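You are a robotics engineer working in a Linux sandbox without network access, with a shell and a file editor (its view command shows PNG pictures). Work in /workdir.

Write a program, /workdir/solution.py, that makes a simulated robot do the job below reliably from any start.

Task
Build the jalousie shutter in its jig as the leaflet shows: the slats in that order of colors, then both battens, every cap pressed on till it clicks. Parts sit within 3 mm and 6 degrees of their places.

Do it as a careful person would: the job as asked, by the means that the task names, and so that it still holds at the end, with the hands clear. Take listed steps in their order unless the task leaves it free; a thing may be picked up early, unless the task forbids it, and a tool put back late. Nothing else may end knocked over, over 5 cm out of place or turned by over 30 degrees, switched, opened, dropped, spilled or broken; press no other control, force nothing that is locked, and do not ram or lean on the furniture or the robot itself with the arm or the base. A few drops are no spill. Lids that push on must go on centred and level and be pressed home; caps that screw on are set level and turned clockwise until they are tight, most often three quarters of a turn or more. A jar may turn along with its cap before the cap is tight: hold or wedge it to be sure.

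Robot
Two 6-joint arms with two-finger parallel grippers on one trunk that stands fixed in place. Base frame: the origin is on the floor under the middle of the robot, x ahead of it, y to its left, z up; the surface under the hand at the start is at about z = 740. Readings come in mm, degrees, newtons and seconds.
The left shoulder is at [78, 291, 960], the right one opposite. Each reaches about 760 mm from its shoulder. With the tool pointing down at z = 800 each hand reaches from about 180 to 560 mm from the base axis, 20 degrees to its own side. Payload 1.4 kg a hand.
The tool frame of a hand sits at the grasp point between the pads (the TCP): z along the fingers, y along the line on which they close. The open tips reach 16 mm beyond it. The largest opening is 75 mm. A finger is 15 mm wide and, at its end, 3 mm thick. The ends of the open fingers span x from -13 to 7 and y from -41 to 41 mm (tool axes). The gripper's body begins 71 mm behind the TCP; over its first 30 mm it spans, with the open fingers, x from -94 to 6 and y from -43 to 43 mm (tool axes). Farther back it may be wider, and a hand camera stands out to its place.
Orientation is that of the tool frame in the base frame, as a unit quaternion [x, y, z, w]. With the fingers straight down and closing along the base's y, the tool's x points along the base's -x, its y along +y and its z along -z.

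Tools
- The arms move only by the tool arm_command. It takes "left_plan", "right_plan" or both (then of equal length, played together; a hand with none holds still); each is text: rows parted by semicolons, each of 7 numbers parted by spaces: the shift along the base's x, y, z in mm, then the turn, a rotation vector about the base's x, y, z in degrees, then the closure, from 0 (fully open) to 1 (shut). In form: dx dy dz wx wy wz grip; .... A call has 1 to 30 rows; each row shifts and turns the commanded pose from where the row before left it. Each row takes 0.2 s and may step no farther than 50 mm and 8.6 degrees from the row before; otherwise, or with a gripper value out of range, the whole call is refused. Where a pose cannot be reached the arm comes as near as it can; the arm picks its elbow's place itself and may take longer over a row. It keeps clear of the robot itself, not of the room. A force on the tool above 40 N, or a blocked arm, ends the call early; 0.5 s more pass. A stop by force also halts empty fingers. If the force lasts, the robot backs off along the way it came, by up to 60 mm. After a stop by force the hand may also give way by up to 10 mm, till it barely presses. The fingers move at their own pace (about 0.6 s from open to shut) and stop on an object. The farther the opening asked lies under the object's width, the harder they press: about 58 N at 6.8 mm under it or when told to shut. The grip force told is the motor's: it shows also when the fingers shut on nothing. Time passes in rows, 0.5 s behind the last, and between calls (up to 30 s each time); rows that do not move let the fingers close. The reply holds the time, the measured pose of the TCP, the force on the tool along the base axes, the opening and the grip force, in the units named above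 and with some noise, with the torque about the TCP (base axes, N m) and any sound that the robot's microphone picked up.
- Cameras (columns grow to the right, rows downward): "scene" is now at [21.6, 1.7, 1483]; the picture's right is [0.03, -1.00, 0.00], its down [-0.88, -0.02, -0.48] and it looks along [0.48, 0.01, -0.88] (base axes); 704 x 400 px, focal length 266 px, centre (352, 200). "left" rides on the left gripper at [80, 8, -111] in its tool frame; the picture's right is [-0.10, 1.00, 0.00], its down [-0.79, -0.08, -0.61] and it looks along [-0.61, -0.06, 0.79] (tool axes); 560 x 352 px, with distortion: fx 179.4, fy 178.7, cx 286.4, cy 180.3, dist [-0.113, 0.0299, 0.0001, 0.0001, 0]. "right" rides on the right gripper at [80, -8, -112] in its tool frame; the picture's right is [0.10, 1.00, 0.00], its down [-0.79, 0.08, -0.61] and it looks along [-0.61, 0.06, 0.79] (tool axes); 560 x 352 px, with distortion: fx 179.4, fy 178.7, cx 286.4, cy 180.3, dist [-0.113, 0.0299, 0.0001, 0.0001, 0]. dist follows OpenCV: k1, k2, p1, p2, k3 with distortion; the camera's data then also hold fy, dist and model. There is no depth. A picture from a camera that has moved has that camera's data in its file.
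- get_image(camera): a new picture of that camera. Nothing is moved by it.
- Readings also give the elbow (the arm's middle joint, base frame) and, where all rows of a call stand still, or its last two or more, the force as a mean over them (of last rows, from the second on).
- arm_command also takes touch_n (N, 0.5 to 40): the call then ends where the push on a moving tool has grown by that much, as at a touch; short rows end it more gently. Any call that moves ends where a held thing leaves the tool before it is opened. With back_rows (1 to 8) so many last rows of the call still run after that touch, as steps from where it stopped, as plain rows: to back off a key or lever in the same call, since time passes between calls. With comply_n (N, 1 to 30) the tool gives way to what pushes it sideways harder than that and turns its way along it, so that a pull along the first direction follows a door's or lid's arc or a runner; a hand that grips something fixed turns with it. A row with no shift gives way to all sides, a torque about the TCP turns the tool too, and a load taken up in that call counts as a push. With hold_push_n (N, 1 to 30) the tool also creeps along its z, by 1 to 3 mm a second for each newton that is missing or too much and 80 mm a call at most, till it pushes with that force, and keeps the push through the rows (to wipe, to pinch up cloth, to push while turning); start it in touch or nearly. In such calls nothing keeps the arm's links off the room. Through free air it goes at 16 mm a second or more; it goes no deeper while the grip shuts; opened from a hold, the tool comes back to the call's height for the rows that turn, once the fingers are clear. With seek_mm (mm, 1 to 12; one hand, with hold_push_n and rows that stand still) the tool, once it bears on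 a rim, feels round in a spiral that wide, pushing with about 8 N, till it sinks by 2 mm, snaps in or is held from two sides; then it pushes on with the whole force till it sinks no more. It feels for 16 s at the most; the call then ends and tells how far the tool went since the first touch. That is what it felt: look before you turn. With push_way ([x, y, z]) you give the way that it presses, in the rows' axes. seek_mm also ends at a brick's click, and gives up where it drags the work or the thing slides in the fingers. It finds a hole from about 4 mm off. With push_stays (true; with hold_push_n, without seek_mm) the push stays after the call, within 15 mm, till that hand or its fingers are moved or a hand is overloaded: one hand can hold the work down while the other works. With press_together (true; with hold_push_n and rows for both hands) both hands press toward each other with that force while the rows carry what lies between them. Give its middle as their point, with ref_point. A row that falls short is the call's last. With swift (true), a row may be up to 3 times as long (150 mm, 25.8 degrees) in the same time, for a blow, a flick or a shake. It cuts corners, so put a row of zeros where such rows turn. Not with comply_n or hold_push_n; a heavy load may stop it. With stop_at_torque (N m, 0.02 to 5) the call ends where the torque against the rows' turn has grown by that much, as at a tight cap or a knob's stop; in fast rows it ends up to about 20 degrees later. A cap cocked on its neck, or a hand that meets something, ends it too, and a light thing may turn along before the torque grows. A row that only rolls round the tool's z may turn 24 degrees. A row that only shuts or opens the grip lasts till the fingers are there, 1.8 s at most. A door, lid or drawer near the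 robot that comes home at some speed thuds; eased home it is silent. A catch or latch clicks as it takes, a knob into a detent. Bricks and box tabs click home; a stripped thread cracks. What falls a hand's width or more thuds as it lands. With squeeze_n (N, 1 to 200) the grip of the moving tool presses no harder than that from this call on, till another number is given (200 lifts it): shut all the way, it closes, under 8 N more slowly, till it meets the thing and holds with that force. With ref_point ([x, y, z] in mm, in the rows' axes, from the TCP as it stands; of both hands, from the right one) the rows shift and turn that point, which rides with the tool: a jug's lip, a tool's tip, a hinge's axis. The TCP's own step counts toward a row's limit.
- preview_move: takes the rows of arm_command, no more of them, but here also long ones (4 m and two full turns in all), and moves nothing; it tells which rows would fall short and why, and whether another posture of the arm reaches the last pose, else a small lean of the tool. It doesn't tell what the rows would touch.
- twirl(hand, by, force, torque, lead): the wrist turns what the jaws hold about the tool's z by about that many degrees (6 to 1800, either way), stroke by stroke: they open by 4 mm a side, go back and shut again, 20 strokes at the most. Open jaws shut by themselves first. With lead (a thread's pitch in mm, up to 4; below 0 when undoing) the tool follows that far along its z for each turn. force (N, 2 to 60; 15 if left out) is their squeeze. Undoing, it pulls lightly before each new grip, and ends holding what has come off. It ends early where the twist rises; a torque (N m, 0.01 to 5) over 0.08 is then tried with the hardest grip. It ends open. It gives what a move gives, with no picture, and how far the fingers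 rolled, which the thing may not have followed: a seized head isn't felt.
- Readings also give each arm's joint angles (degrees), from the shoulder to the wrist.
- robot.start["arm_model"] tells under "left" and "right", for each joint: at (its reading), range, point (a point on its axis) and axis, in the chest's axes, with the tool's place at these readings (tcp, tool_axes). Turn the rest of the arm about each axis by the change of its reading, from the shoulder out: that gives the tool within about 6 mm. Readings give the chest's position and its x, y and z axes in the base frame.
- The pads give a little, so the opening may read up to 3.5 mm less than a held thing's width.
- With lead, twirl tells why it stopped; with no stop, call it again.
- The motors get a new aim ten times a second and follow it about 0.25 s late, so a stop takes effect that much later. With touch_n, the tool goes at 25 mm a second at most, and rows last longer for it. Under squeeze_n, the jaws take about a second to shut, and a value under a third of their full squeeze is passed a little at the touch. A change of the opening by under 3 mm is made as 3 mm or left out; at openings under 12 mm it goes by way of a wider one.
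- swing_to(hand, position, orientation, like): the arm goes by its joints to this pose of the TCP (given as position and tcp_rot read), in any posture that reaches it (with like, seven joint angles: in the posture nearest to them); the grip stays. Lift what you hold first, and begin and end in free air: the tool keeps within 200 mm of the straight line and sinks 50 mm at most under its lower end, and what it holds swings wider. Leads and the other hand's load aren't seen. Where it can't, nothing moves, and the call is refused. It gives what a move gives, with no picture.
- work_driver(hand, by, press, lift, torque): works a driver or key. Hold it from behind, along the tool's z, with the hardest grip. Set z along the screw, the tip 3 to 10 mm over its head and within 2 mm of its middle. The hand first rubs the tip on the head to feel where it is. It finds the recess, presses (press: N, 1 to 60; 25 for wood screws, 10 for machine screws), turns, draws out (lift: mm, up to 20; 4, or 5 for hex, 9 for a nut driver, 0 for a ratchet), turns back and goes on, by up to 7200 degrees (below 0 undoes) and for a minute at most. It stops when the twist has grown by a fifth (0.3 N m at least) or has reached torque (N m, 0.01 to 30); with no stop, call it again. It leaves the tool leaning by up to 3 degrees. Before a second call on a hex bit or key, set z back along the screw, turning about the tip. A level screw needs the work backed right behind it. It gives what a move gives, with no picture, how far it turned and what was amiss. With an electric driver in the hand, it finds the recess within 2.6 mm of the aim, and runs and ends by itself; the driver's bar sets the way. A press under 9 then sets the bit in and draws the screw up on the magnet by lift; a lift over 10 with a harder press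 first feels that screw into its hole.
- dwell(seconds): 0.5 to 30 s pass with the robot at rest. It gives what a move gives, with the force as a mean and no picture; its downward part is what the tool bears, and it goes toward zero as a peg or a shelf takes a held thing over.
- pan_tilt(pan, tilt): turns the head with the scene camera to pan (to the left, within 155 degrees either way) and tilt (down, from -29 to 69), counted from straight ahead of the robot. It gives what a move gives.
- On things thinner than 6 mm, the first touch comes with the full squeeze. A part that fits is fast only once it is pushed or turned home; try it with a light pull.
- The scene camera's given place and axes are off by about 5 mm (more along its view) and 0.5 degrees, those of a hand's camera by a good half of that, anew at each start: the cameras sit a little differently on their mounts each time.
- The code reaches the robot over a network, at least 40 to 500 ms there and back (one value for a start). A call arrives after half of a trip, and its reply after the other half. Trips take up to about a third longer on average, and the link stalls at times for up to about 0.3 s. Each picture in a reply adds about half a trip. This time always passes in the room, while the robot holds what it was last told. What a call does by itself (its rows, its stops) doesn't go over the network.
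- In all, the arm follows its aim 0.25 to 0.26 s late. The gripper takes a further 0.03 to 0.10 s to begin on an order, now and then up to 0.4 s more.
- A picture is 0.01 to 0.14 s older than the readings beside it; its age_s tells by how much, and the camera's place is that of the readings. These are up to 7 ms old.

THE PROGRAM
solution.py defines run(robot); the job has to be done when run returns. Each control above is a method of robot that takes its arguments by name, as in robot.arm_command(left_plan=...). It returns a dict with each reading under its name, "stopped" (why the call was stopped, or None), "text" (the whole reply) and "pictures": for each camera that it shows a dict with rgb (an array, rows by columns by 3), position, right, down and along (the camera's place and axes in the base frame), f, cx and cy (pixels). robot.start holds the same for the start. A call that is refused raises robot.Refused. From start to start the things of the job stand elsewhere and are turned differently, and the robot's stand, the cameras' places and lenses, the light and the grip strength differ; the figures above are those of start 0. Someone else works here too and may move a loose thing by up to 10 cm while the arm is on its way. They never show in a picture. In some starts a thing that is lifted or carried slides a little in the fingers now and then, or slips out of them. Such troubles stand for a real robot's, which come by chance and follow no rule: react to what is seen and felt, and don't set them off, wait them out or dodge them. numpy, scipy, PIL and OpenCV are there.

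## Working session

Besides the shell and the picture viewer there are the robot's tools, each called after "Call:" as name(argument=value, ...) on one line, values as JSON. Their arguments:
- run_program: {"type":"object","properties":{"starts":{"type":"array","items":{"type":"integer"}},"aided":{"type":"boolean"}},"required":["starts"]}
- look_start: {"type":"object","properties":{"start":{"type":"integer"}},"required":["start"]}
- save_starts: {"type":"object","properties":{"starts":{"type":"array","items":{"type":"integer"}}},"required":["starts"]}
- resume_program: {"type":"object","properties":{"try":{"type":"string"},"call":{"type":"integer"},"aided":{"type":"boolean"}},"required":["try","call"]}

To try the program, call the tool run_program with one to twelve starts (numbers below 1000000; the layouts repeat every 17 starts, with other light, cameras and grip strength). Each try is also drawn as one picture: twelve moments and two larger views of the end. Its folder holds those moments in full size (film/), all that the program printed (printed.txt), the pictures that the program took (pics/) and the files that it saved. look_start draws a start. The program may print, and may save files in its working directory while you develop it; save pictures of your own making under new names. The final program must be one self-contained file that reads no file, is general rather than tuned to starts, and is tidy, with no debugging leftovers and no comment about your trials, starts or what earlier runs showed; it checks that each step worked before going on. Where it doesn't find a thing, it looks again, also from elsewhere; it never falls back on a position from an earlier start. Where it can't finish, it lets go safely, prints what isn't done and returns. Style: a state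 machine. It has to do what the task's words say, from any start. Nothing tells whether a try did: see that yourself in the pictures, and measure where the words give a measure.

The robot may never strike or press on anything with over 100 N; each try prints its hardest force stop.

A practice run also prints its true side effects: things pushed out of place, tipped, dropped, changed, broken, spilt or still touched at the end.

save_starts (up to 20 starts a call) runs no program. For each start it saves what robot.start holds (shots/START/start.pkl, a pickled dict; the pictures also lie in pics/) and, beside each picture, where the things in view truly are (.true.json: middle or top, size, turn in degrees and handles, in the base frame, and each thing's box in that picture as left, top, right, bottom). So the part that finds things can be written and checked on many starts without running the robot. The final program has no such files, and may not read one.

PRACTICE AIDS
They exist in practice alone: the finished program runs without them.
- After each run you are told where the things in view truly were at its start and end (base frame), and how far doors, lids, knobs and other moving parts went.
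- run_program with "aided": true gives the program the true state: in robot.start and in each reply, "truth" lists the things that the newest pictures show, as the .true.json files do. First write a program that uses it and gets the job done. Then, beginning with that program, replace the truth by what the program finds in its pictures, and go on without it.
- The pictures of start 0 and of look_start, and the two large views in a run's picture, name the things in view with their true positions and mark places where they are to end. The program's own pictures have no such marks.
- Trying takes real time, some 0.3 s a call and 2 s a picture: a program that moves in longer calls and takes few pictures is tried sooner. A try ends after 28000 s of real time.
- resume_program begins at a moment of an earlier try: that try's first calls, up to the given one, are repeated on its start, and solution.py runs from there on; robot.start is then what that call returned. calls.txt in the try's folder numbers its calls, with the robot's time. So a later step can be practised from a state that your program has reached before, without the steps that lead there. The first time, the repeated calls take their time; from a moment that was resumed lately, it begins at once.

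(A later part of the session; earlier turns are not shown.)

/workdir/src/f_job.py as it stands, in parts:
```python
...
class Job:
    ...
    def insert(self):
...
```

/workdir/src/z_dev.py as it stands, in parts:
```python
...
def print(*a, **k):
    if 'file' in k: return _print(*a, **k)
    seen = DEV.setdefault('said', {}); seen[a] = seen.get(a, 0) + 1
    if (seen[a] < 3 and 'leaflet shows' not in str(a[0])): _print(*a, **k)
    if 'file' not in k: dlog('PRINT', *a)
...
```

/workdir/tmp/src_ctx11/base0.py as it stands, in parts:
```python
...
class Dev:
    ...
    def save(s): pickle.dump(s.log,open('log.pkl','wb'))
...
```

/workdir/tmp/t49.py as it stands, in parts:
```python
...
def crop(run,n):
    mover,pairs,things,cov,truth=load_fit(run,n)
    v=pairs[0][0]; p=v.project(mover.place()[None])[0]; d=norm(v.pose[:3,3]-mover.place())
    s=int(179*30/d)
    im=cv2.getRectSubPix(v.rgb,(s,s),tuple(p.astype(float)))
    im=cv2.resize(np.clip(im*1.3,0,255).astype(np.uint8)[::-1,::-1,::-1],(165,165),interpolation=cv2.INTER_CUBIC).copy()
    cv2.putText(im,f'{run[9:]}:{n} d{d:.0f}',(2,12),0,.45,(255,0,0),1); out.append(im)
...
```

Call:
run_program(starts=[200,201,202,203,204,205,206,207,208,209,210,211])

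```text
start 200: the program ran to its end; ended at 1836 s after 654 calls; force stops 0; side effects: none; picture: runs/031_start200/film.png
truly, at the start (base frame, mm): blue slat middle [433.0, 368.0, 771.0], turned -120.0 degrees; yellow slat middle [513.0, 506.0, 771.0], turned -120.0 degrees; red slat middle [453.0, 402.0, 771.0], turned -120.0 degrees; yellow slat middle [413.0, 333.0, 771.0], turned -120.0 degrees; blue slat middle [493.0, 472.0, 771.0], turned -120.0 degrees; red slat middle [473.0, 437.0, 771.0], turned -120.0 degrees; green batten middle [558.0, -186.0, 744.0], turned 1.0 degrees; green batten middle [484.0, -284.0, 744.0], turned 1.0 degrees; brass dome cap middle [319.0, -41.0, 747.0], turned 3.0 degrees; brass dome cap middle [597.0, -374.0, 747.0], turned -167.0 degrees; brass dome cap middle [328.0, -112.0, 747.0], turned 44.0 degrees; brass dome cap middle [447.0, -379.0, 747.0], turned -91.0 degrees; shutter frame middle [545.0, 80.0, 773.0], turned -90.0 degrees; slat holder middle [463.0, 420.0, 751.0], turned -120.0 degrees
truly, at the end (base frame, mm): blue slat middle [545.0, 171.0, 765.0], turned -90.0 degrees; yellow slat middle [545.0, 63.0, 765.0], turned -90.0 degrees; red slat middle [545.0, 99.0, 765.0], turned -90.0 degrees; yellow slat middle [545.0, 135.0, 765.0], turned -90.0 degrees; blue slat middle [546.0, 27.0, 765.0], turned -90.0 degrees; red slat middle [544.0, -9.0, 765.0], turned -90.0 degrees; green batten middle [628.0, 79.0, 792.0], turned 90.0 degrees; green batten middle [462.0, 81.0, 792.0], turned 90.0 degrees; brass dome cap middle [628.0, 190.0, 803.0], turned 110.0 degrees; brass dome cap middle [628.0, -30.0, 803.0], turned -160.0 degrees; brass dome cap middle [463.0, 190.0, 803.0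], turned -170.0 degrees; brass dome cap middle [463.0, -30.0, 803.0], turned -106.0 degrees; slat holder middle [463.0, 420.0, 751.0], turned -120.0 degrees; yellow fork post middle [600.0, -725.0, 835.0], turned -90.0 degrees
the leaflet shows, from the right: red, blue, yellow, red, yellow, blue
present: the hand has no room with the part as it sits
insert: the near batten has not gone in at both ends
insert: the near batten has not gone in at both ends
hand_over: the part is not seen in the hand
hand_over: the part is not seen in the hand
hand_over: the part is not seen in the hand
hand_over: the part is not seen in the hand
hand_over: the part is not seen in the hand
hand_over: the taking hand does not see the part where it should be
hand_over: the part is not seen in the hand
hand_over: the part is not seen in the hand
hand_over: the taking hand does not see the part where it should be
hand_over: the part does not sit in the hand as planned
insert: the near batten does not go in
the shutter is built

start 201: the program ran to its end; ended at 1543 s after 587 calls; force stops 0; side effects: none; picture: runs/031_start201/film.png
truly, at the start (base frame, mm): blue slat middle [516.0, 359.0, 771.0], turned -85.0 degrees; yellow slat middle [502.0, 519.0, 771.0], turned -85.0 degrees; red slat middle [513.0, 399.0, 771.0], turned -85.0 degrees; yellow slat middle [519.0, 319.0, 771.0], turned -85.0 degrees; blue slat middle [506.0, 479.0, 771.0], turned -85.0 degrees; red slat middle [509.0, 439.0, 771.0], turned -85.0 degrees; green batten middle [585.0, -145.0, 744.0], turned 0.0 degrees; green batten middle [485.0, -230.0, 744.0], turned -2.0 degrees; brass dome cap middle [504.0, -104.0, 747.0], turned 72.0 degrees; brass dome cap middle [398.0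, -286.0, 747.0], turned 11.0 degrees; brass dome cap middle [591.0, -104.0, 747.0], turned 162.0 degrees; brass dome cap middle [535.0, -314.0, 747.0], turned -148.0 degrees; shutter frame middle [545.0, 80.0, 773.0], turned -90.0 degrees; slat holder middle [511.0, 419.0, 751.0], turned -85.0 degrees
truly, at the end (base frame, mm): blue slat middle [544.0, 171.0, 765.0], turned -90.0 degrees; yellow slat middle [544.0, 63.0, 765.0], turned -90.0 degrees; red slat middle [545.0, 99.0, 765.0], turned 90.0 degrees; yellow slat middle [544.0, 135.0, 765.0], turned -90.0 degrees; blue slat middle [545.0, 27.0, 765.0], turned -90.0 degrees; red slat middle [544.0, -9.0, 765.0], turned -90.0 degrees; green batten middle [464.0, 28.0, 792.0], turned -64.0 degrees; green batten middle [627.0, 80.0, 792.0], turned -90.0 degrees; brass dome cap middle [457.0, -123.0, 747.0], turned 58.0 degrees; brass dome cap middle [398.0, -286.0, 747.0], turned 11.0 degrees; brass dome cap middle [535.0, -314.0, 747.0], turned -148.0 degrees; slat holder middle [511.0, 419.0, 751.0], turned -85.0 degrees; yellow fork post middle [600.0, -725.0, 835.0], turned -90.0 degrees
the leaflet shows, from the right: red, blue, yellow, red, yellow, blue
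insert: slat 4 does not go in
insert: slat 4 does not go in
insert: slat 4 does not go in
hand_over: stopped in row 1 (left hand): the held thing left the tool; the commanded pose is now the measured one
pick: the part is not where it was seen
search: a green part is not in sight
pick: the part is not where it was seen
pick: the part is not where it was seen
pick: the part is not where it was seen
search: a green part is not in sight
pick: the part is not where it was seen
search: a green part is not in sight
pick: the part is not where it was seen
search: a green part is not in sight
pick: the part is not where it was seen
pick: the right arm cannot reach its pose
pick: the part is not where it was seen
choose: no grip brings a part to the near batten
pick: the part is not where it was seen
choose: no grip brings a part to the near batten
not done: the near batten, cap 1, cap 2, cap 3, cap 4

start 202: the program ran to its end; ended at 1448 s after 578 calls; force stops 0; side effects: none; picture: runs/031_start202/film.png
truly, at the start (base frame, mm): blue slat middle [515.0, 318.0, 771.0], turned -91.0 degrees; yellow slat middle [517.0, 478.0, 771.0], turned -91.0 degrees; red slat middle [515.0, 358.0, 771.0], turned -91.0 degrees; yellow slat middle [515.0, 278.0, 771.0], turned -91.0 degrees; blue slat middle [516.0, 438.0, 771.0], turned -91.0 degrees; red slat middle [516.0, 398.0, 771.0], turned -91.0 degrees; green batten middle [589.0, -181.0, 744.0], turned 4.0 degrees; green batten middle [641.0, -248.0, 744.0], turned 3.0 degrees; brass dome cap middle [365.0, -36.0, 747.0], turned 40.0 degrees; brass dome cap middle [374.0, -316.0, 747.0], turned 38.0 degrees; brass dome cap middle [396.0, -230.0, 747.0], turned 40.0 degrees; brass dome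 cap middle [431.0, -232.0, 747.0], turned 1.0 degrees; slat holder middle [516.0, 378.0, 751.0], turned -91.0 degrees; shutter frame middle [595.0, 30.0, 773.0], turned -90.0 degrees
truly, at the end (base frame, mm): blue slat middle [595.0, 120.0, 765.0], turned -90.0 degrees; yellow slat middle [596.0, 12.0, 765.0], turned -90.0 degrees; red slat middle [595.0, -60.0, 765.0], turned 90.0 degrees; yellow slat middle [596.0, 84.0, 765.0], turned -90.0 degrees; blue slat middle [596.0, -24.0, 765.0], turned 90.0 degrees; red slat middle [595.0, 48.0, 765.0], turned -90.0 degrees; green batten middle [512.0, 30.0, 792.0], turned 90.0 degrees; green batten middle [678.0, 29.0, 792.0], turned 90.0 degrees; brass dome cap middle [678.0, -80.0, 803.0], turned -33.0 degrees; brass dome cap middle [513.0, 140.0, 803.0], turned 22.0 degrees; brass dome cap middle [678.0, 140.0, 803.0], turned 119.0 degrees; brass dome cap middle [513.0, -80.0, 803.0], turned -48.0 degrees; slat holder middle [516.0, 378.0, 751.0], turned -91.0 degrees
the leaflet shows, from the right: red, blue, yellow, red, yellow, blue
insert: slat 3 does not go in
align: the part is not seen in the hand
the shutter is built

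start 203: the program ran to its end; ended at 1820 s after 647 calls; force stops 1, the hardest at 40 N; side effects: none; picture: runs/031_start203/film.png
truly, at the start (base frame, mm): blue slat middle [459.0, 305.0, 771.0], turned -96.0 degrees; yellow slat middle [475.0, 464.0, 771.0], turned -96.0 degrees; red slat middle [463.0, 344.0, 771.0], turned -96.0 degrees; yellow slat middle [455.0, 265.0, 771.0], turned -96.0 degrees; blue slat middle [471.0, 424.0, 771.0], turned -96.0 degrees; red slat middle [467.0, 384.0, 771.0], turned -96.0 degrees; green batten middle [744.0, -195.0, 744.0], turned -1.0 degrees; green batten middle [550.0, -292.0, 744.0], turned -172.0 degrees; brass dome cap middle [581.0, -446.0, 747.0], turned -20.0 degrees; brass dome cap middle [413.0, -394.0, 747.0], turned 104.0 degrees; brass dome cap middle [511.0, -411.0, 747.0], turned 136.0 degrees; brass dome cap middle [362.0, -71.0, 747.0], turned -29.0 degrees; slat holder middle [465.0, 364.0, 751.0], turned -96.0 degrees; shutter frame middle [595.0, 30.0, 773.0], turned -90.0 degrees
truly, at the end (base frame, mm): blue slat middle [595.0, 120.0, 765.0], turned -90.0 degrees; yellow slat middle [595.0, 12.0, 765.0], turned -90.0 degrees; red slat middle [595.0, -60.0, 765.0], turned 90.0 degrees; yellow slat middle [594.0, 84.0, 765.0], turned -90.0 degrees; blue slat middle [595.0, -24.0, 765.0], turned 90.0 degrees; red slat middle [594.0, 48.0, 765.0], turned -90.0 degrees; green batten middle [512.0, 29.0, 792.0], turned 90.0 degrees; green batten middle [677.0, 28.0, 792.0], turned -90.0 degrees; brass dome cap middle [677.0, -81.0, 803.0], turned 39.0 degrees; brass dome cap middle [513.0, 139.0, 803.0], turned 168.0 degrees; brass dome cap middle [512.0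, -81.0, 803.0], turned -161.0 degrees; brass dome cap middle [678.0, 139.0, 803.0], turned 79.0 degrees; slat holder middle [465.0, 364.0, 751.0], turned -96.0 degrees
the leaflet shows, from the right: red, blue, yellow, red, yellow, blue
insert: the far batten does not go in
insert: the far batten does not go in
insert: stopped in row 2 (left hand): the force on the tool passed its limit at 40 N (the readings are from after the stop); the commanded pose is now the measured one
insert: the near batten does not go in
pick: the part is not where it was seen
align: the part is not seen in the hand
present: the part is not seen in the hand
the shutter is built

start 204: the program ran to its end; ended at 1186 s after 452 calls; force stops 0; side effects: none; picture: runs/031_start204/film.png
truly, at the start (base frame, mm): blue slat middle [510.0, 336.0, 771.0], turned -79.0 degrees; yellow slat middle [481.0, 493.0, 771.0], turned -79.0 degrees; red slat middle [503.0, 375.0, 771.0], turned -79.0 degrees; yellow slat middle [518.0, 296.0, 771.0], turned -79.0 degrees; blue slat middle [488.0, 454.0, 771.0], turned -79.0 degrees; red slat middle [496.0, 414.0, 771.0], turned -79.0 degrees; green batten middle [579.0, -150.0, 744.0], turned -6.0 degrees; green batten middle [600.0, -235.0, 744.0], turned 0.0 degrees; brass dome cap middle [488.0, -429.0, 747.0], turned -158.0 degrees; brass dome cap middle [440.0, -284.0, 747.0], turned 88.0 degrees; brass dome cap middle [265.0, -111.0, 747.0], turned -110.0 degrees; brass dome cap middle [533.0, -291.0, 747.0], turned -156.0 degrees; slat holder middle [499.0, 395.0, 751.0], turned -79.0 degrees
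truly, at the end (base frame, mm): blue slat middle [545.0, 171.0, 765.0], turned -90.0 degrees; yellow slat middle [545.0, 63.0, 765.0], turned -90.0 degrees; red slat middle [544.0, 99.0, 765.0], turned -90.0 degrees; yellow slat middle [545.0, 135.0, 765.0], turned -90.0 degrees; blue slat middle [545.0, 27.0, 765.0], turned -90.0 degrees; red slat middle [544.0, -9.0, 765.0], turned -90.0 degrees; green batten middle [627.0, 79.0, 792.0], turned 90.0 degrees; green batten middle [462.0, 80.0, 792.0], turned 90.0 degrees; brass dome cap middle [463.0, 190.0, 803.0], turned 85.0 degrees; brass dome cap middle [628.0, 190.0, 803.0], turned 26.0 degrees; brass dome cap middle [627.0, -30.0, 803.0], turned -173.0 degrees; slat holder middle [499.0, 395.0, 751.0], turned -79.0 degrees; yellow fork post middle [600.0, -725.0, 835.0], turned -90.0 degrees
the leaflet shows, from the right: red, blue, yellow, red, yellow, blue
the shutter is built

start 205: the program ran to its end; ended at 1289 s after 520 calls; force stops 0; side effects: none; picture: runs/031_start205/film.png
truly, at the start (base frame, mm): blue slat middle [455.0, 443.0, 771.0], turned -69.0 degrees; yellow slat middle [397.0, 592.0, 771.0], turned -69.0 degrees; red slat middle [441.0, 480.0, 771.0], turned -69.0 degrees; yellow slat middle [470.0, 405.0, 771.0], turned -69.0 degrees; blue slat middle [412.0, 554.0, 771.0], turned -69.0 degrees; red slat middle [426.0, 517.0, 771.0], turned -69.0 degrees; green batten middle [620.0, -46.0, 744.0], turned -2.0 degrees; green batten middle [630.0, -134.0, 744.0], turned -176.0 degrees; brass dome cap middle [497.0, -248.0, 747.0], turned -2.0 degrees; brass dome cap middle [540.0, -219.0, 747.0], turned 98.0 degrees; brass dome cap middle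 [614.0, -216.0, 747.0], turned 29.0 degrees; brass dome cap middle [444.0, -236.0, 747.0], turned 10.0 degrees; shutter frame middle [545.0, 180.0, 773.0], turned -90.0 degrees; slat holder middle [434.0, 498.0, 751.0], turned -69.0 degrees; yellow fork post middle [600.0, -625.0, 835.0], turned -90.0 degrees; yellow fork post middle [600.0, -685.0, 835.0], turned -90.0 degrees
truly, at the end (base frame, mm): blue slat middle [544.0, 271.0, 765.0], turned -90.0 degrees; yellow slat middle [545.0, 163.0, 765.0], turned -90.0 degrees; red slat middle [544.0, 199.0, 765.0], turned -90.0 degrees; yellow slat middle [544.0, 235.0, 765.0], turned -90.0 degrees; blue slat middle [545.0, 127.0, 765.0], turned -90.0 degrees; red slat middle [545.0, 91.0, 765.0], turned 90.0 degrees; green batten middle [463.0, 180.0, 792.0], turned 91.0 degrees; green batten middle [628.0, 180.0, 792.0], turned 90.0 degrees; brass dome cap middle [627.0, 290.0, 803.0], turned 23.0 degrees; brass dome cap middle [463.0, 69.0, 803.0], turned 134.0 degrees; brass dome cap middle [462.0, 289.0, 803.0], turned 105.0 degrees; brass dome cap middle [628.0, 70.0, 803.0], turned 29.0 degrees; slat holder middle [434.0, 498.0, 751.0], turned -69.0 degrees; yellow fork post middle [600.0, -625.0, 835.0], turned -90.0 degrees; yellow fork post middle [600.0, -685.0, 835.0], turned -90.0 degrees
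the leaflet shows, from the right: red, blue, yellow, red, yellow, blue
insert: slat 1 has not gone in at both ends
the shutter is built

start 206: the program ran to its end; ended at 1244 s after 464 calls; force stops 0; side effects: none; picture: runs/031_start206/film.png
truly, at the start (base frame, mm): blue slat middle [484.0, 327.0, 771.0], turned -101.0 degrees; yellow slat middle [513.0, 484.0, 771.0], turned -101.0 degrees; red slat middle [491.0, 366.0, 771.0], turned -101.0 degrees; yellow slat middle [477.0, 288.0, 771.0], turned -101.0 degrees; blue slat middle [506.0, 445.0, 771.0], turned -101.0 degrees; red slat middle [499.0, 405.0, 771.0], turned -101.0 degrees; green batten middle [540.0, -298.0, 744.0], turned 171.0 degrees; green batten middle [673.0, -221.0, 744.0], turned -180.0 degrees; brass dome cap middle [412.0, -204.0, 747.0], turned 105.0 degrees; brass dome cap middle [616.0, -389.0, 747.0], turned -56.0 degrees; brass dome cap middle [353.0, -80.0, 747.0], turned -165.0 degrees; brass dome cap middle [433.0, -139.0, 747.0], turned -177.0 degrees; shutter frame middle [545.0, 80.0, 773.0], turned -90.0 degrees; slat holder middle [495.0, 386.0, 751.0], turned -101.0 degrees
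truly, at the end (base frame, mm): blue slat middle [544.0, 171.0, 765.0], turned -90.0 degrees; yellow slat middle [545.0, 63.0, 765.0], turned -90.0 degrees; red slat middle [546.0, 99.0, 765.0], turned -90.0 degrees; yellow slat middle [544.0, 135.0, 765.0], turned -90.0 degrees; blue slat middle [545.0, 27.0, 765.0], turned -90.0 degrees; red slat middle [546.0, -9.0, 765.0], turned 90.0 degrees; green batten middle [628.0, 80.0, 792.0], turned -90.0 degrees; green batten middle [462.0, 81.0, 792.0], turned -90.0 degrees; brass dome cap middle [463.0, 190.0, 803.0], turned 114.0 degrees; brass dome cap middle [628.0, -30.0, 803.0], turned -23.0 degrees; brass dome cap middle [628.0, 190.0, 803.0], turned -71.0 degrees; brass dome cap middle [463.0, -30.0, 803.0], turned 164.0 degrees; slat holder middle [495.0, 386.0, 751.0], turned -101.0 degrees; yellow fork post middle [600.0, -725.0, 835.0], turned -90.0 degrees
the leaflet shows, from the right: red, blue, yellow, red, yellow, blue
the shutter is built

start 207: the program ran to its end; ended at 1389 s after 514 calls; force stops 0; side effects: none; picture: runs/031_start207/film.png
truly, at the start (base frame, mm): blue slat middle [446.0, 404.0, 771.0], turned -101.0 degrees; yellow slat middle [475.0, 561.0, 771.0], turned -101.0 degrees; red slat middle [453.0, 443.0, 771.0], turned -101.0 degrees; yellow slat middle [439.0, 364.0, 771.0], turned -101.0 degrees; blue slat middle [468.0, 522.0, 771.0], turned -101.0 degrees; red slat middle [461.0, 482.0, 771.0], turned -101.0 degrees; green batten middle [628.0, -76.0, 744.0], turned 3.0 degrees; green batten middle [535.0, -160.0, 744.0], turned -2.0 degrees; brass dome cap middle [547.0, -259.0, 747.0], turned 142.0 degrees; brass dome cap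 middle [773.0, -267.0, 747.0], turned 26.0 degrees; brass dome cap middle [329.0, -125.0, 747.0], turned -122.0 degrees; shutter frame middle [595.0, 130.0, 773.0], turned -90.0 degrees; slat holder middle [457.0, 463.0, 751.0], turned -101.0 degrees
truly, at the end (base frame, mm): blue slat middle [593.0, 221.0, 765.0], turned -90.0 degrees; yellow slat middle [595.0, 113.0, 765.0], turned -90.0 degrees; red slat middle [593.0, 149.0, 765.0], turned -90.0 degrees; yellow slat middle [595.0, 185.0, 765.0], turned -90.0 degrees; blue slat middle [594.0, 77.0, 765.0], turned -90.0 degrees; red slat middle [594.0, 41.0, 765.0], turned -90.0 degrees; green batten middle [512.0, 130.0, 792.0], turned 90.0 degrees; green batten middle [677.0, 129.0, 792.0], turned 90.0 degrees; brass dome cap middle [677.0, 240.0, 803.0], turned -21.0 degrees; brass dome cap middle [512.0, 20.0, 803.0], turned 83.0 degrees; brass dome cap middle [677.0, 20.0, 803.0], turned -35.0 degrees; brass dome cap middle [512.0, 240.0, 803.0], turned -131.0 degrees; slat holder middle [457.0, 463.0, 751.0], turned -101.0 degrees
the leaflet shows, from the right: red, blue, yellow, red, yellow, blue
present: the hand has no room with the part as it sits
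the shutter is built

start 208: the program ran to its end; ended at 1588 s after 588 calls; force stops 0; side effects: none; picture: runs/031_start208/film.png
truly, at the start (base frame, mm): blue slat middle [423.0, 426.0, 771.0], turned -127.0 degrees; yellow slat middle [520.0, 553.0, 771.0], turned -127.0 degrees; red slat middle [447.0, 458.0, 771.0], turned -127.0 degrees; yellow slat middle [399.0, 395.0, 771.0], turned -127.0 degrees; blue slat middle [496.0, 522.0, 771.0], turned -127.0 degrees; red slat middle [472.0, 490.0, 771.0], turned -127.0 degrees; green batten middle [381.0, -308.0, 744.0], turned -178.0 degrees; green batten middle [429.0, -130.0, 744.0], turned 179.0 degrees; brass dome cap middle [628.0, -338.0, 747.0], turned -180.0 degrees; brass dome cap middle [574.0, -198.0, 747.0], turned -137.0 degrees; brass dome cap middle [375.0, -9.0, 747.0], turned 62.0 degrees; shutter frame middle [595.0, 130.0, 773.0], turned -90.0 degrees; slat holder middle [459.0, 474.0, 751.0], turned -127.0 degrees
truly, at the end (base frame, mm): blue slat middle [596.0, 77.0, 765.0], turned -90.0 degrees; yellow slat middle [596.0, 113.0, 765.0], turned -90.0 degrees; red slat middle [595.0, 41.0, 765.0], turned -90.0 degrees; yellow slat middle [596.0, 185.0, 765.0], turned -90.0 degrees; blue slat middle [595.0, 221.0, 765.0], turned -90.0 degrees; red slat middle [596.0, 149.0, 765.0], turned -90.0 degrees; green batten middle [513.0, 131.0, 792.0], turned -90.0 degrees; green batten middle [679.0, 129.0, 792.0], turned 90.0 degrees; brass dome cap middle [514.0, 240.0, 803.0], turned 60.0 degrees; brass dome cap middle [513.0, 20.0, 803.0], turned -95.0 degrees; brass dome cap middle [678.0, 20.0, 803.0], turned 117.0 degrees; slat holder middle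 [460.0, 474.0, 751.0], turned -127.0 degrees; yellow fork post middle [650.0, -675.0, 835.0], turned -90.0 degrees
the leaflet shows, from the right: red, blue, yellow, red, yellow, blue
align: the part is not seen in the hand
present: the hand has no room with the part as it sits
the shutter is built

start 209: the program ran to its end; ended at 1476 s after 546 calls; force stops 0; side effects: none; picture: runs/031_start209/film.png
truly, at the start (base frame, mm): blue slat middle [508.0, 323.0, 771.0], turned -77.0 degrees; yellow slat middle [471.0, 479.0, 771.0], turned -77.0 degrees; red slat middle [499.0, 362.0, 771.0], turned -77.0 degrees; yellow slat middle [517.0, 284.0, 771.0], turned -77.0 degrees; blue slat middle [481.0, 440.0, 771.0], turned -77.0 degrees; red slat middle [490.0, 401.0, 771.0], turned -77.0 degrees; green batten middle [548.0, -175.0, 744.0], turned 171.0 degrees; green batten middle [697.0, -286.0, 744.0], turned -175.0 degrees; brass dome cap middle [591.0, -397.0, 747.0], turned -122.0 degrees; brass dome cap middle [627.0, -456.0, 747.0], turned 86.0 degrees; brass dome cap middle [544.0, -408.0, 747.0], turned 21.0 degrees; brass dome cap middle [669.0, -384.0, 747.0], turned 29.0 degrees; slat holder middle [494.0, 381.0, 751.0], turned -77.0 degrees
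truly, at the end (base frame, mm): blue slat middle [596.0, 121.0, 765.0], turned -90.0 degrees; yellow slat middle [594.0, 85.0, 765.0], turned -90.0 degrees; red slat middle [595.0, 49.0, 765.0], turned -90.0 degrees; yellow slat middle [595.0, 13.0, 765.0], turned -90.0 degrees; blue slat middle [596.0, -23.0, 765.0], turned 90.0 degrees; red slat middle [595.0, -59.0, 765.0], turned -90.0 degrees; green batten middle [513.0, 29.0, 792.0], turned -90.0 degrees; green batten middle [678.0, 29.0, 792.0], turned -90.0 degrees; brass dome cap middle [678.0, 140.0, 803.0], turned -145.0 degrees; brass dome cap middle [513.0, 140.0, 803.0], turned 97.0 degrees; slat holder middle [494.0, 381.0, 751.0], turned -77.0 degrees
the leaflet shows, from the right: red, blue, yellow, red, yellow, blue
pick: the part is not where it was seen
the shutter is built

start 210: the program ran to its end; ended at 1566 s after 601 calls; force stops 0; side effects: none; picture: runs/031_start210/film.png
truly, at the start (base frame, mm): blue slat middle [503.0, 231.0, 771.0], turned -79.0 degrees; yellow slat middle [473.0, 388.0, 771.0], turned -79.0 degrees; red slat middle [495.0, 271.0, 771.0], turned -79.0 degrees; yellow slat middle [511.0, 192.0, 771.0], turned -79.0 degrees; blue slat middle [480.0, 349.0, 771.0], turned -79.0 degrees; red slat middle [488.0, 310.0, 771.0], turned -79.0 degrees; green batten middle [609.0, -254.0, 744.0], turned 0.0 degrees; green batten middle [536.0, -315.0, 744.0], turned -1.0 degrees; brass dome cap middle [418.0, -389.0, 747.0], turned 72.0 degrees; brass dome cap middle [401.0, -101.0, 747.0], turned 85.0 degrees; brass dome cap middle [522.0, -388.0, 747.0], turned 58.0 degrees; slat holder middle [492.0, 290.0, 751.0], turned -79.0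 degrees; shutter frame middle [545.0, -20.0, 773.0], turned -90.0 degrees
truly, at the end (base frame, mm): blue slat middle [545.0, 71.0, 765.0], turned -90.0 degrees; yellow slat middle [545.0, 35.0, 765.0], turned -90.0 degrees; red slat middle [546.0, -109.0, 765.0], turned -90.0 degrees; yellow slat middle [545.0, -37.0, 765.0], turned -90.0 degrees; blue slat middle [547.0, -73.0, 765.0], turned 90.0 degrees; red slat middle [546.0, -1.0, 765.0], turned -90.0 degrees; green batten middle [628.0, -20.0, 792.0], turned 90.0 degrees; green batten middle [463.0, -20.0, 792.0], turned 90.0 degrees; brass dome cap middle [628.0, -130.0, 803.0], turned 171.0 degrees; brass dome cap middle [463.0, -130.0, 803.0], turned 110.0 degrees; brass dome cap middle [628.0, 90.0, 803.0], turned 132.0 degrees; brass dome cap middle [463.0, 90.0, 803.0], turned -166.0 degrees; slat holder middle [492.0, 288.0, 751.0], turned -79.0 degrees
the leaflet shows, from the right: red, blue, yellow, red, yellow, blue
present: the part is not seen in the hand
the shutter is built

start 211: the program ran to its end; ended at 1512 s after 564 calls; force stops 0; side effects: none; picture: runs/031_start211/film.png
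truly, at the start (base frame, mm): blue slat middle [391.0, 206.0, 771.0], turned -127.0 degrees; yellow slat middle [488.0, 333.0, 771.0], turned -127.0 degrees; red slat middle [416.0, 237.0, 771.0], turned -127.0 degrees; yellow slat middle [367.0, 174.0, 771.0], turned -127.0 degrees; blue slat middle [464.0, 301.0, 771.0], turned -127.0 degrees; red slat middle [440.0, 269.0, 771.0], turned -127.0 degrees; green batten middle [587.0, -317.0, 744.0], turned -5.0 degrees; green batten middle [441.0, -448.0, 744.0], turned -9.0 degrees; brass dome cap middle [460.0, -564.0, 747.0], turned 65.0 degrees; brass dome cap middle [671.0, -414.0, 747.0], turned -39.0 degrees; slat holder middle [428.0, 253.0, 751.0], turned -127.0 degrees; shutter frame middle [595.0, -70.0, 773.0], turned -90.0 degrees
truly, at the end (base frame, mm): blue slat middle [596.0, -123.0, 765.0], turned 90.0 degrees; yellow slat middle [595.0, -15.0, 765.0], turned 90.0 degrees; red slat middle [594.0, -159.0, 765.0], turned 90.0 degrees; yellow slat middle [595.0, -87.0, 765.0], turned 90.0 degrees; blue slat middle [594.0, 21.0, 765.0], turned -90.0 degrees; red slat middle [594.0, -51.0, 765.0], turned -90.0 degrees; green batten middle [678.0, -71.0, 792.0], turned 90.0 degrees; green batten middle [513.0, -70.0, 792.0], turned 90.0 degrees; brass dome cap middle [677.0, 40.0, 803.0], turned 97.0 degrees; brass dome cap middle [512.0, 40.0, 803.0], turned 65.0 degrees; brass dome cap middle [677.0, -180.0, 803.0], turned -18.0 degrees; brass dome cap middle [512.0, -180.0, 803.0], turned 134.0 degrees; slat holder middle [428.0, 253.0, 751.0], turned -127.0 degrees
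the leaflet shows, from the right: red, blue, yellow, red, yellow, blue
press: cap 2 does not click
the shutter is built
```

```bash
cd /workdir; cmp solution.py tmp/final_v1.py && echo same; ls runs/031_start201 runs/031_start201/pics | head -20; ls runs/031_start201/pics | wc -l; cat runs/031_start201/printed.txt | head -8; sed -n 1,6p runs/031_start201/calls.txt | cut -c1-250; grep -n "left the tool\|stopped" runs/031_start201/calls.txt | cut -c1-200
```

```text
same
runs/031_start201:
calls.txt
film
film.png
pics
printed.txt
solution.py

runs/031_start201/pics:
000_left.json
000_left.png
000_right.json
000_right.png
000_scene.json
000_scene.png
007_scene.json
007_scene.png
011_left.json
011_left.png
013_left.json
430
the leaflet shows, from the right: red, blue, yellow, red, yellow, blue
insert: slat 4 does not go in
insert: slat 4 does not go in
insert: slat 4 does not go in
hand_over: stopped in row 1 (left hand): the held thing left the tool; the commanded pose is now the measured one
pick: the part is not where it was seen
search: a green part is not in sight
pick: the part is not where it was seen
1 0.8 s swing_to
2 4.6 s arm_command
3 5.4 s swing_to
4 8.8 s arm_command
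5 10.0 s pan_tilt
6 10.1 s get_image
```

View /workdir/runs/031_start201/film.png

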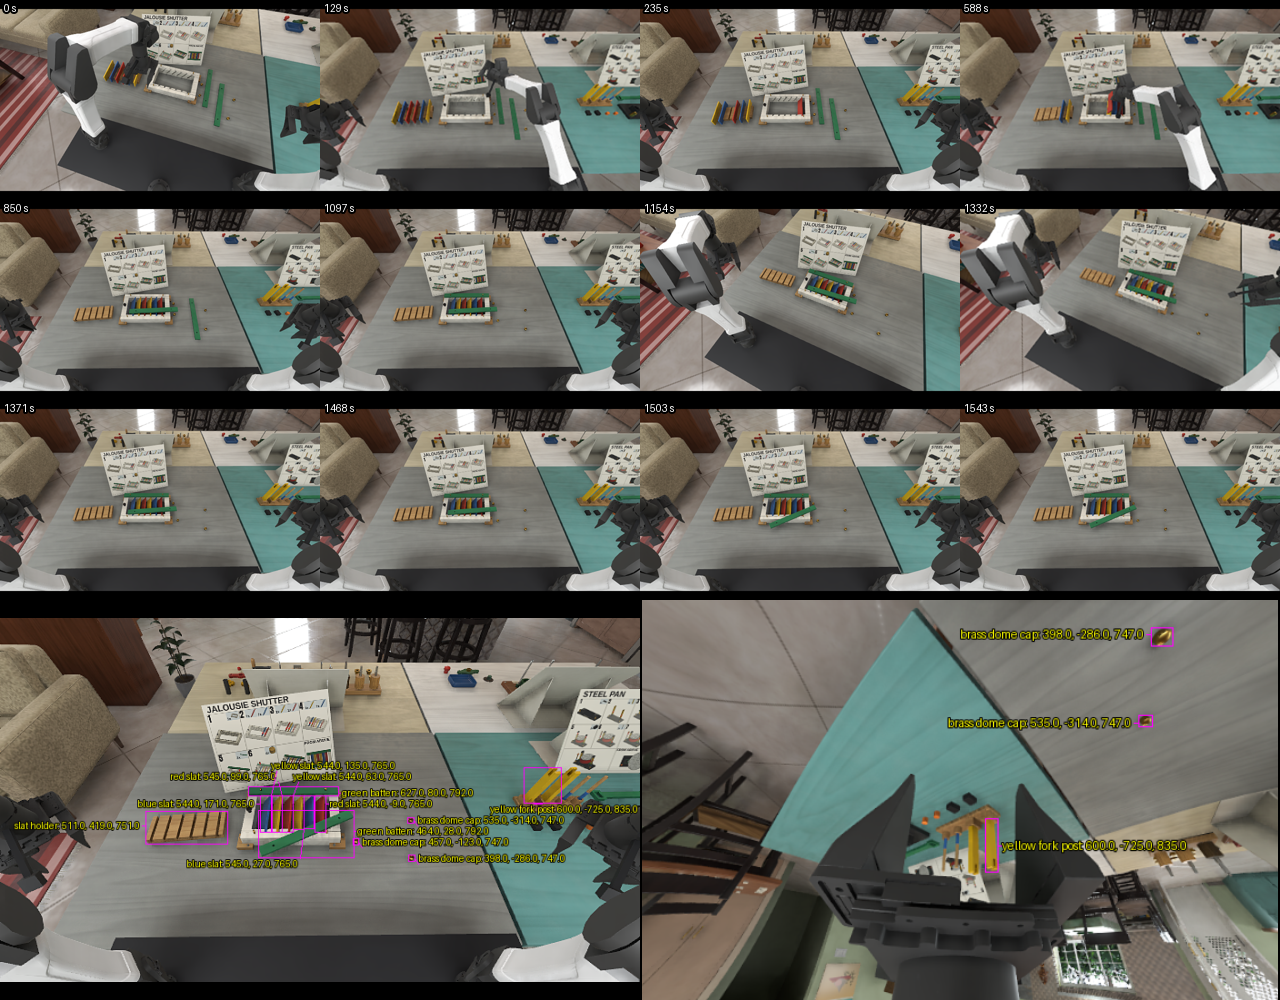

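```bash
cd /workdir; awk '$2>845 && $2<1010' runs/031_start201/calls.txt | awk '{printf "%s:%s:%s ", $1,$2,substr($4,1,3)}'; echo; ls runs/031_start201/pics/*.png | xargs -n1 basename | awk -F_ '$1>345 && $1<450' | tr '\n' ' '; cat mont.py; cat runs/031_start201/pics/011_left.json | cut -c1-500
```

```text
334:849.6:arm 335:849.7:get 336:856.6:arm 337:856.7:get 338:859.5:arm 339:861.6:arm 340:861.6:get 341:864.3:arm 342:866.3:arm 343:868.3:arm 344:869.9:arm 345:872.3:arm 346:877.7:arm 347:883.9:arm 348:884.0:get 349:890.3:arm 350:892.3:arm 351:892.4:get 352:895.2:arm 353:895.3:get 354:898.4:arm 355:900.0:arm 356:901.5:arm 357:904.5:arm 358:909.9:arm 359:916.0:arm 360:925.1:arm 361:925.3:get 362:926.1:get 363:934.5:arm 364:936.5:arm 365:938.5:arm 366:940.5:arm 367:942.5:arm 368:942.6:get 369:942.7:get 370:950.9:arm 371:952.9:arm 372:953.0:get 373:953.1:get 374:961.5:arm 375:961.6:get 376:961.7:get 377:968.6:arm 378:970.2:arm 379:972.4:arm 380:972.5:get 381:973.0:get 382:979.6:arm 383:986.2:arm 384:986.3:get 385:993.9:arm 386:994.0:get 387:1002.1:arm 388:1002.3:get 389:1004.3:pan 390:1004.4:get 391:1006.5:pan 392:1006.6:get 
349_left.png 350_right.png 353_scene.png 355_right.png 358_right.png 364_left.png 368_left.png 370_left.png 378_scene.png 380_right.png 383_right.png 391_left.png 394_left.png 397_left.png 405_right.png 406_left.png 413_right.png 414_left.png 417_right.png 418_left.png 420_right.png 421_left.png 425_left.png 426_right.png 429_scene.png 431_right.png 433_scene.png 435_scene.png 437_scene.png 439_left.png 441_left.png 443_left.png 446_left.png 449_left.png import sys
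from PIL import Image, ImageDraw
def mont(files,out='tmp/z.png',cols=3,scale=1,rot=True,crop=None):
    ims=[]
    for f in files:
        im=Image.open(f).convert('RGB')
        if rot and 'scene' not in f: im=im.rotate(180)
        if crop: im=im.crop(crop)
        im=im.resize((int(im.width*scale),int(im.height*scale)),Image.BICUBIC)
        ImageDraw.Draw(im).text((3,3),f.split('/')[-1],fill=(255,255,0))
        ims.append(im)
    w=max(i.width for i in ims);h=max(i.height for i in ims)
    W=Image.new('RGB',(w*cols,h*((len(ims)+cols-1)//cols)))
    for i,im in enumerate(ims): W.paste(im,((i%cols)*w,(i//cols)*h))
    W.save(out)
if __name__=='__main__':
    mont(sys.argv[3:],cols=int(sys.argv[1]),scale=float(sys.argv[2]))
{"position": [390.7, 184.2, 977.8], "right": [0.7176, 0.6963, 0.0101], "down": [0.2526, -0.2739, 0.928], "along": [0.649, -0.6634, -0.3725], "f": 179.4, "cx": 286.4, "cy": 180.3, "fy": 178.7, "dist": [-0.113, 0.0299, 0.0001, 0.0001, 0], "model": "radial", "age_s": 0.055}
```

```bash
cd /workdir; cat > pm.py <<'EOF'
# pm.py RUN from to [cols scale] : montage of the pictures taken by calls from..to -> tmp/z.png
import sys,glob,os
from PIL import Image, ImageDraw
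def pics(run):
    calls=[l.split() for l in open(f'/workdir/runs/{run}/calls.txt')]
    calls=[(int(c[0]),c[1]) for c in calls if c[3]=='get_image']
    files=sorted(glob.glob(f'/workdir/runs/{run}/pics/*.png'),key=lambda f:int(os.path.basename(f).split('_')[0]))
    files=[f for f in files if not os.path.basename(f).startswith('000')]
    assert len(files)==len(calls),(len(files),len(calls))
    return [(c,t,f) for (c,t),f in zip(calls,files)]
if __name__=='__main__':
    run,a,b=sys.argv[1],int(sys.argv[2]),int(sys.argv[3]); cols=int(sys.argv[4]) if len(sys.argv)>4 else 3; k=float(sys.argv[5]) if len(sys.argv)>5 else .75
    ims=[]
    for c,t,f in pics(run):
        if a<=c<=b:
            im=Image.open(f).convert('RGB'); im=im.crop((72,20,632,372)) if 'scene' in f else im.rotate(180)
            im=im.resize((int(560*k),int(352*k)),Image.BICUBIC); ImageDraw.Draw(im).text((3,3),f'{c} {t}s '+f.split('_')[-1][:-4],fill=(255,255,0)); ims.append(im)
    w,h=ims[0].size; W=Image.new('RGB',(w*cols,h*((len(ims)+cols-1)//cols)))
    for i,im in enumerate(ims): W.paste(im,((i%cols)*w,(i//cols)*h))
    W.save('/workdir/tmp/z.png')
EOF
python3 pm.py 031_start201 300 345 4 .6
```

```text
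(no output)
```

View /workdir/tmp/z.png

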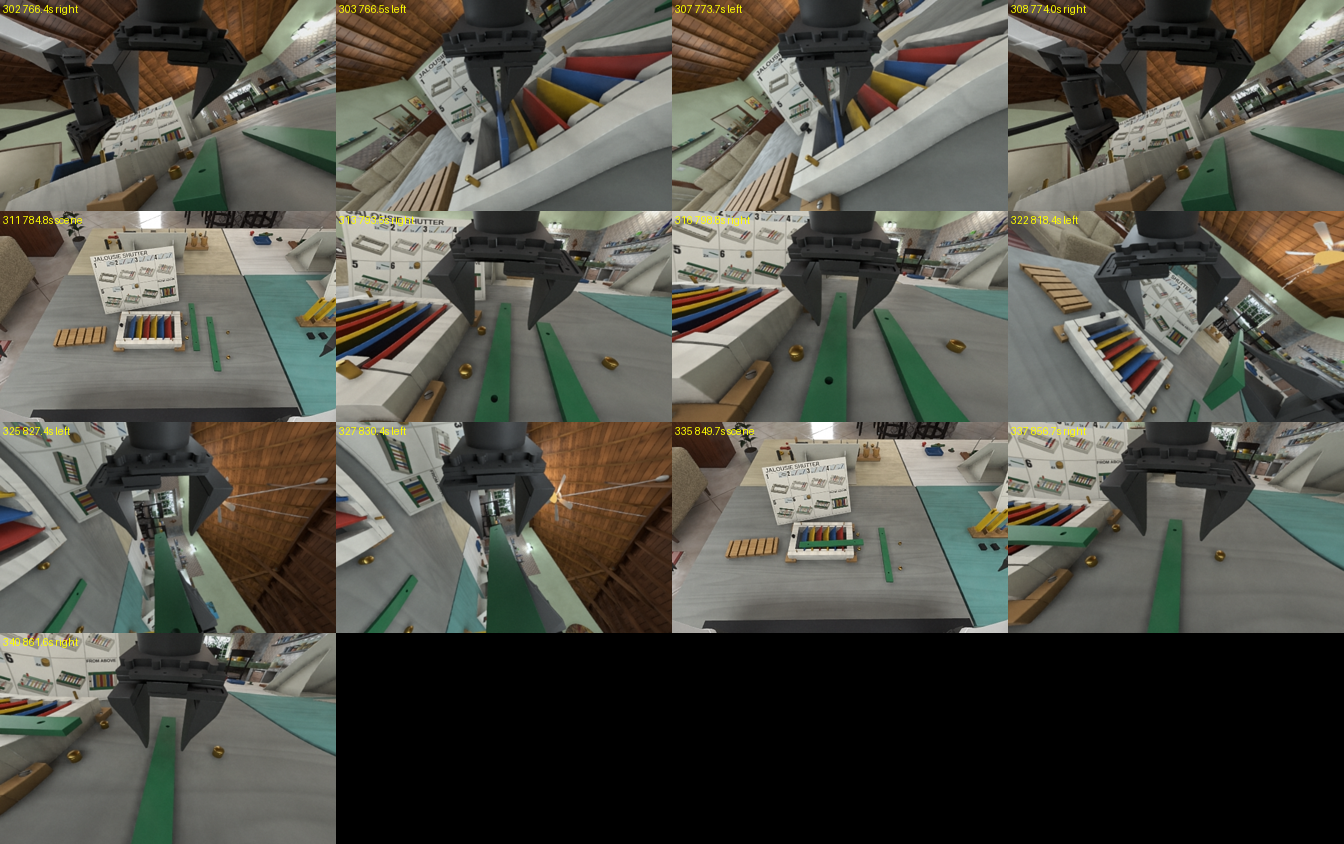

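```bash
cd /workdir; sed -n 317,335p runs/031_start201/calls.txt | tr '\n' ';'; echo; python3 pm.py 031_start201 322 327 3 .8; grep -a -A32 "STATE hand_over the far batten r" runs/030_start142/dev.txt | grep -v " Frame n" | sed 's/ sd .*//' | cut -c1-150 | head -34
```

```text
317 801.2 s arm_command;318 802.8 s arm_command;319 805.2 s arm_command;320 811.0 s arm_command;321 818.4 s arm_command;322 818.4 s get_image;323 825.4 s arm_command;324 827.3 s arm_command;325 827.4 s get_image;326 830.3 s arm_command;327 830.4 s get_image;328 833.0 s arm_command;329 834.6 s arm_command;330 835.8 s arm_command;331 837.2 s arm_command;332 843.6 s arm_command;333 844.4 s swing_to;334 849.6 s arm_command;335 849.7 s get_image;
[293 771s/1087s] STATE hand_over the far batten right
[294 776s/1092s]       call arm_command right 20  F [6.5, 2.6, 1.0] w 29.8  
[295 785s/1103s]       call arm_command left 30  F [5.3, -1.0, 2.9] w 74.9  
[296 786s/1104s]       call arm_command left 4  F [-1.7, 1.0, -2.1] w 74.9  
[297 786s/1105s]       picture left
[297 786s/1105s]     f177 Batten n=96 share=0.91 merit=0.85 [(95, 105)] moved [-0.73  1.71  0.32 -0.4  -0.21  0.09]
[297 786s/1105s]     locate True [-99.1 -27.2 257.1] truth err [0.9 1.8 1.1]
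[298 789s/1109s]       call arm_command left 11  F [-5.3, 0.9, -3.9] w 74.9  
[299 792s/1111s]       call arm_command left 7  F [0.5, 1.1, 3.8] w 74.9  
[299 792s/1111s]     settled left [-0.79 -0.37 -1.14 -0.02  0.07 -0.07] q [ 23.   1. 106.  27.  51. -76.]
[300 792s/1112s]       picture left
[300 792s/1113s]     f179 Batten n=105 share=0.92 merit=0.78 [(105, 114)] moved [-0.52  0.06 -0.61  0.22  0.13 -0.22]
[300 792s/1113s]     locate True [-99.7 -27.1 256.5] truth err [0.3 1.9 0.5]
[301 795s/1116s]       call arm_command left 10  F [-5.7, 3.4, -1.4] w 47.0  
[301 795s/1116s]     settled left [ 1.78 -0.25 -0.21 -0.08  0.13  0.01] q [ 26.   5. 105.  22.  53. -73.]
[302 795s/1117s]       picture left
[302 795s/1117s]     f181 Batten n=117 share=0.95 merit=0.87 [(115, 123)] moved [-0.01 -0.23  0.41 -0.08  0.15  0.03]
[302 795s/1117s]     locate True [-99.7 -27.4 256.9] truth err [0.3 1.6 0.9]
[303 798s/1120s]       call arm_command left 9  F [-6.4, 3.9, -1.8] w 47.0  
[304 800s/1122s]       call arm_command left 7  F [-1.4, 2.3, 0.0] w 47.0  
[305 802s/1124s]       call arm_command left 7  F [-1.3, 1.6, 1.9] w 47.0  
[306 804s/1127s]       call arm_command left 7  F [-2.7, 3.1, 0.4] w 47.0  
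[306 804s/1127s]     settled left [-0.74  0.17 -0.24 -0.1   0.11  0.05] q [ 29.   8. 105.  18.  54. -71.]
[307 806s/1129s]       call arm_command left 4  F [3.8, 0.1, 3.8] w 30.7  
[308 807s/1131s]       call arm_command right 4  F [3.1, 0.7, 0.6] w 38.7  
[309 810s/1134s]       call arm_command right 12  F [-2.3, 0.9, -4.2] w 38.7  
[309 810s/1134s]     line end right [-1.27 -1.57  0.48 -0.07 -0.16 -0.07]
[310 817s/1141s]       call arm_command right 28  F [-3.3, 5.1, -3.6] w 38.7  
[310 817s/1141s] STATE carry the far batten left
[310 817s/1141s] STATE present the far batten left
```

View /workdir/tmp/z.png

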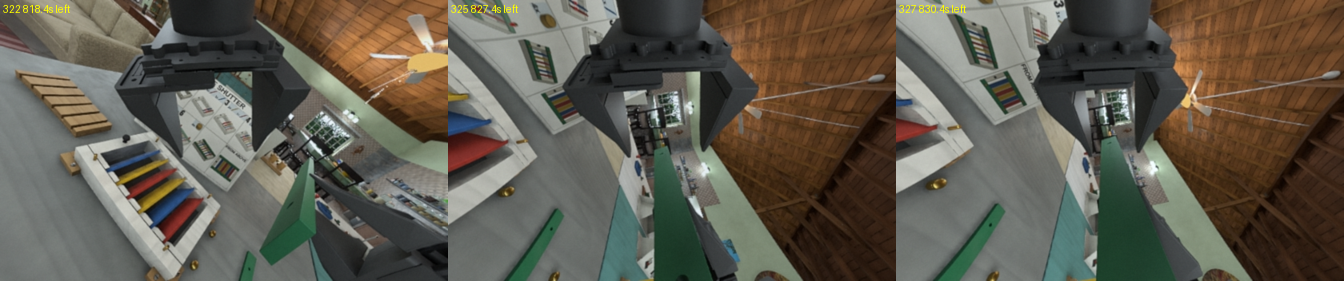

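```bash
cd /workdir; python3 - <<'EOF'
import sys; sys.path.insert(0,'/workdir')
from pm import pics
print(' '.join(f'{c}{f.split("_")[-1][0]}' for c,t,f in pics('031_start200') if 300<c<500))
EOF
```

```text
305r 306l 310r 311l 315l 316r 319s 321r 324r 331l 332r 337l 338r 345l 346r 350l 351r 356l 357r 361l 362r 368l 369r 371l 372r 379l 380r 384l 385r 390l 394l 398l 403l 407l 412l 416l 420l 424l 429l 433l 437l 441l 442r 446l 447r 458l 461l 463l 472r 473l 479r 480l 486r 487l 490r 491l 495l 496r 499s
```

```bash
cd /workdir; python3 pm.py 031_start200 368 424 4 .6
```

```text
(no output)
```

View /workdir/tmp/z.png

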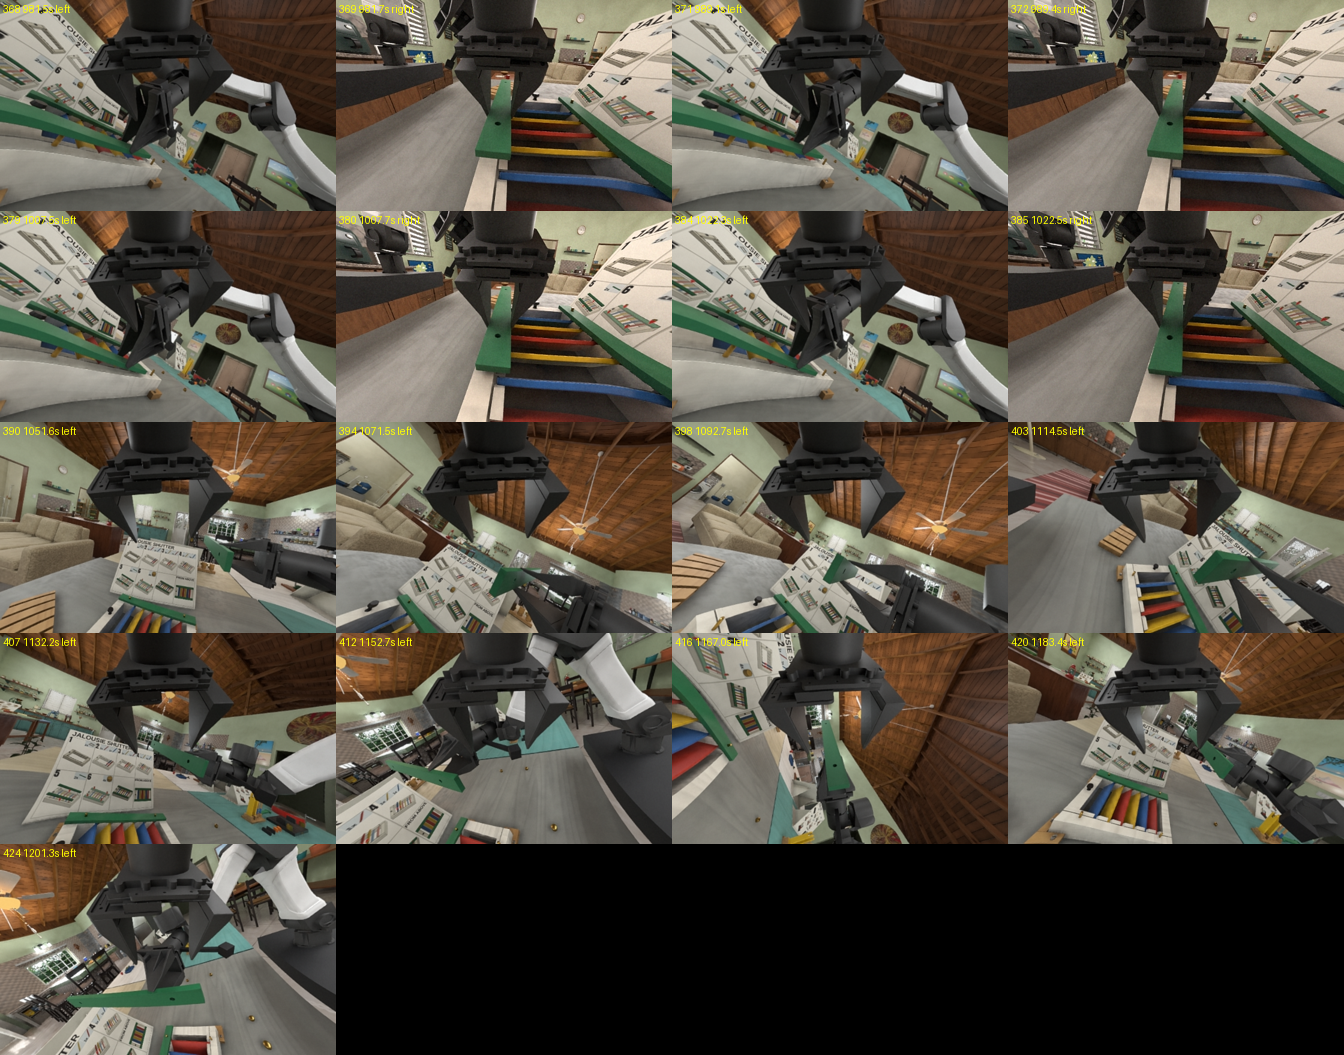

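```bash
cd /workdir; python3 pm.py 031_start200 319 338 4 .6
```

```text
(no output)
```

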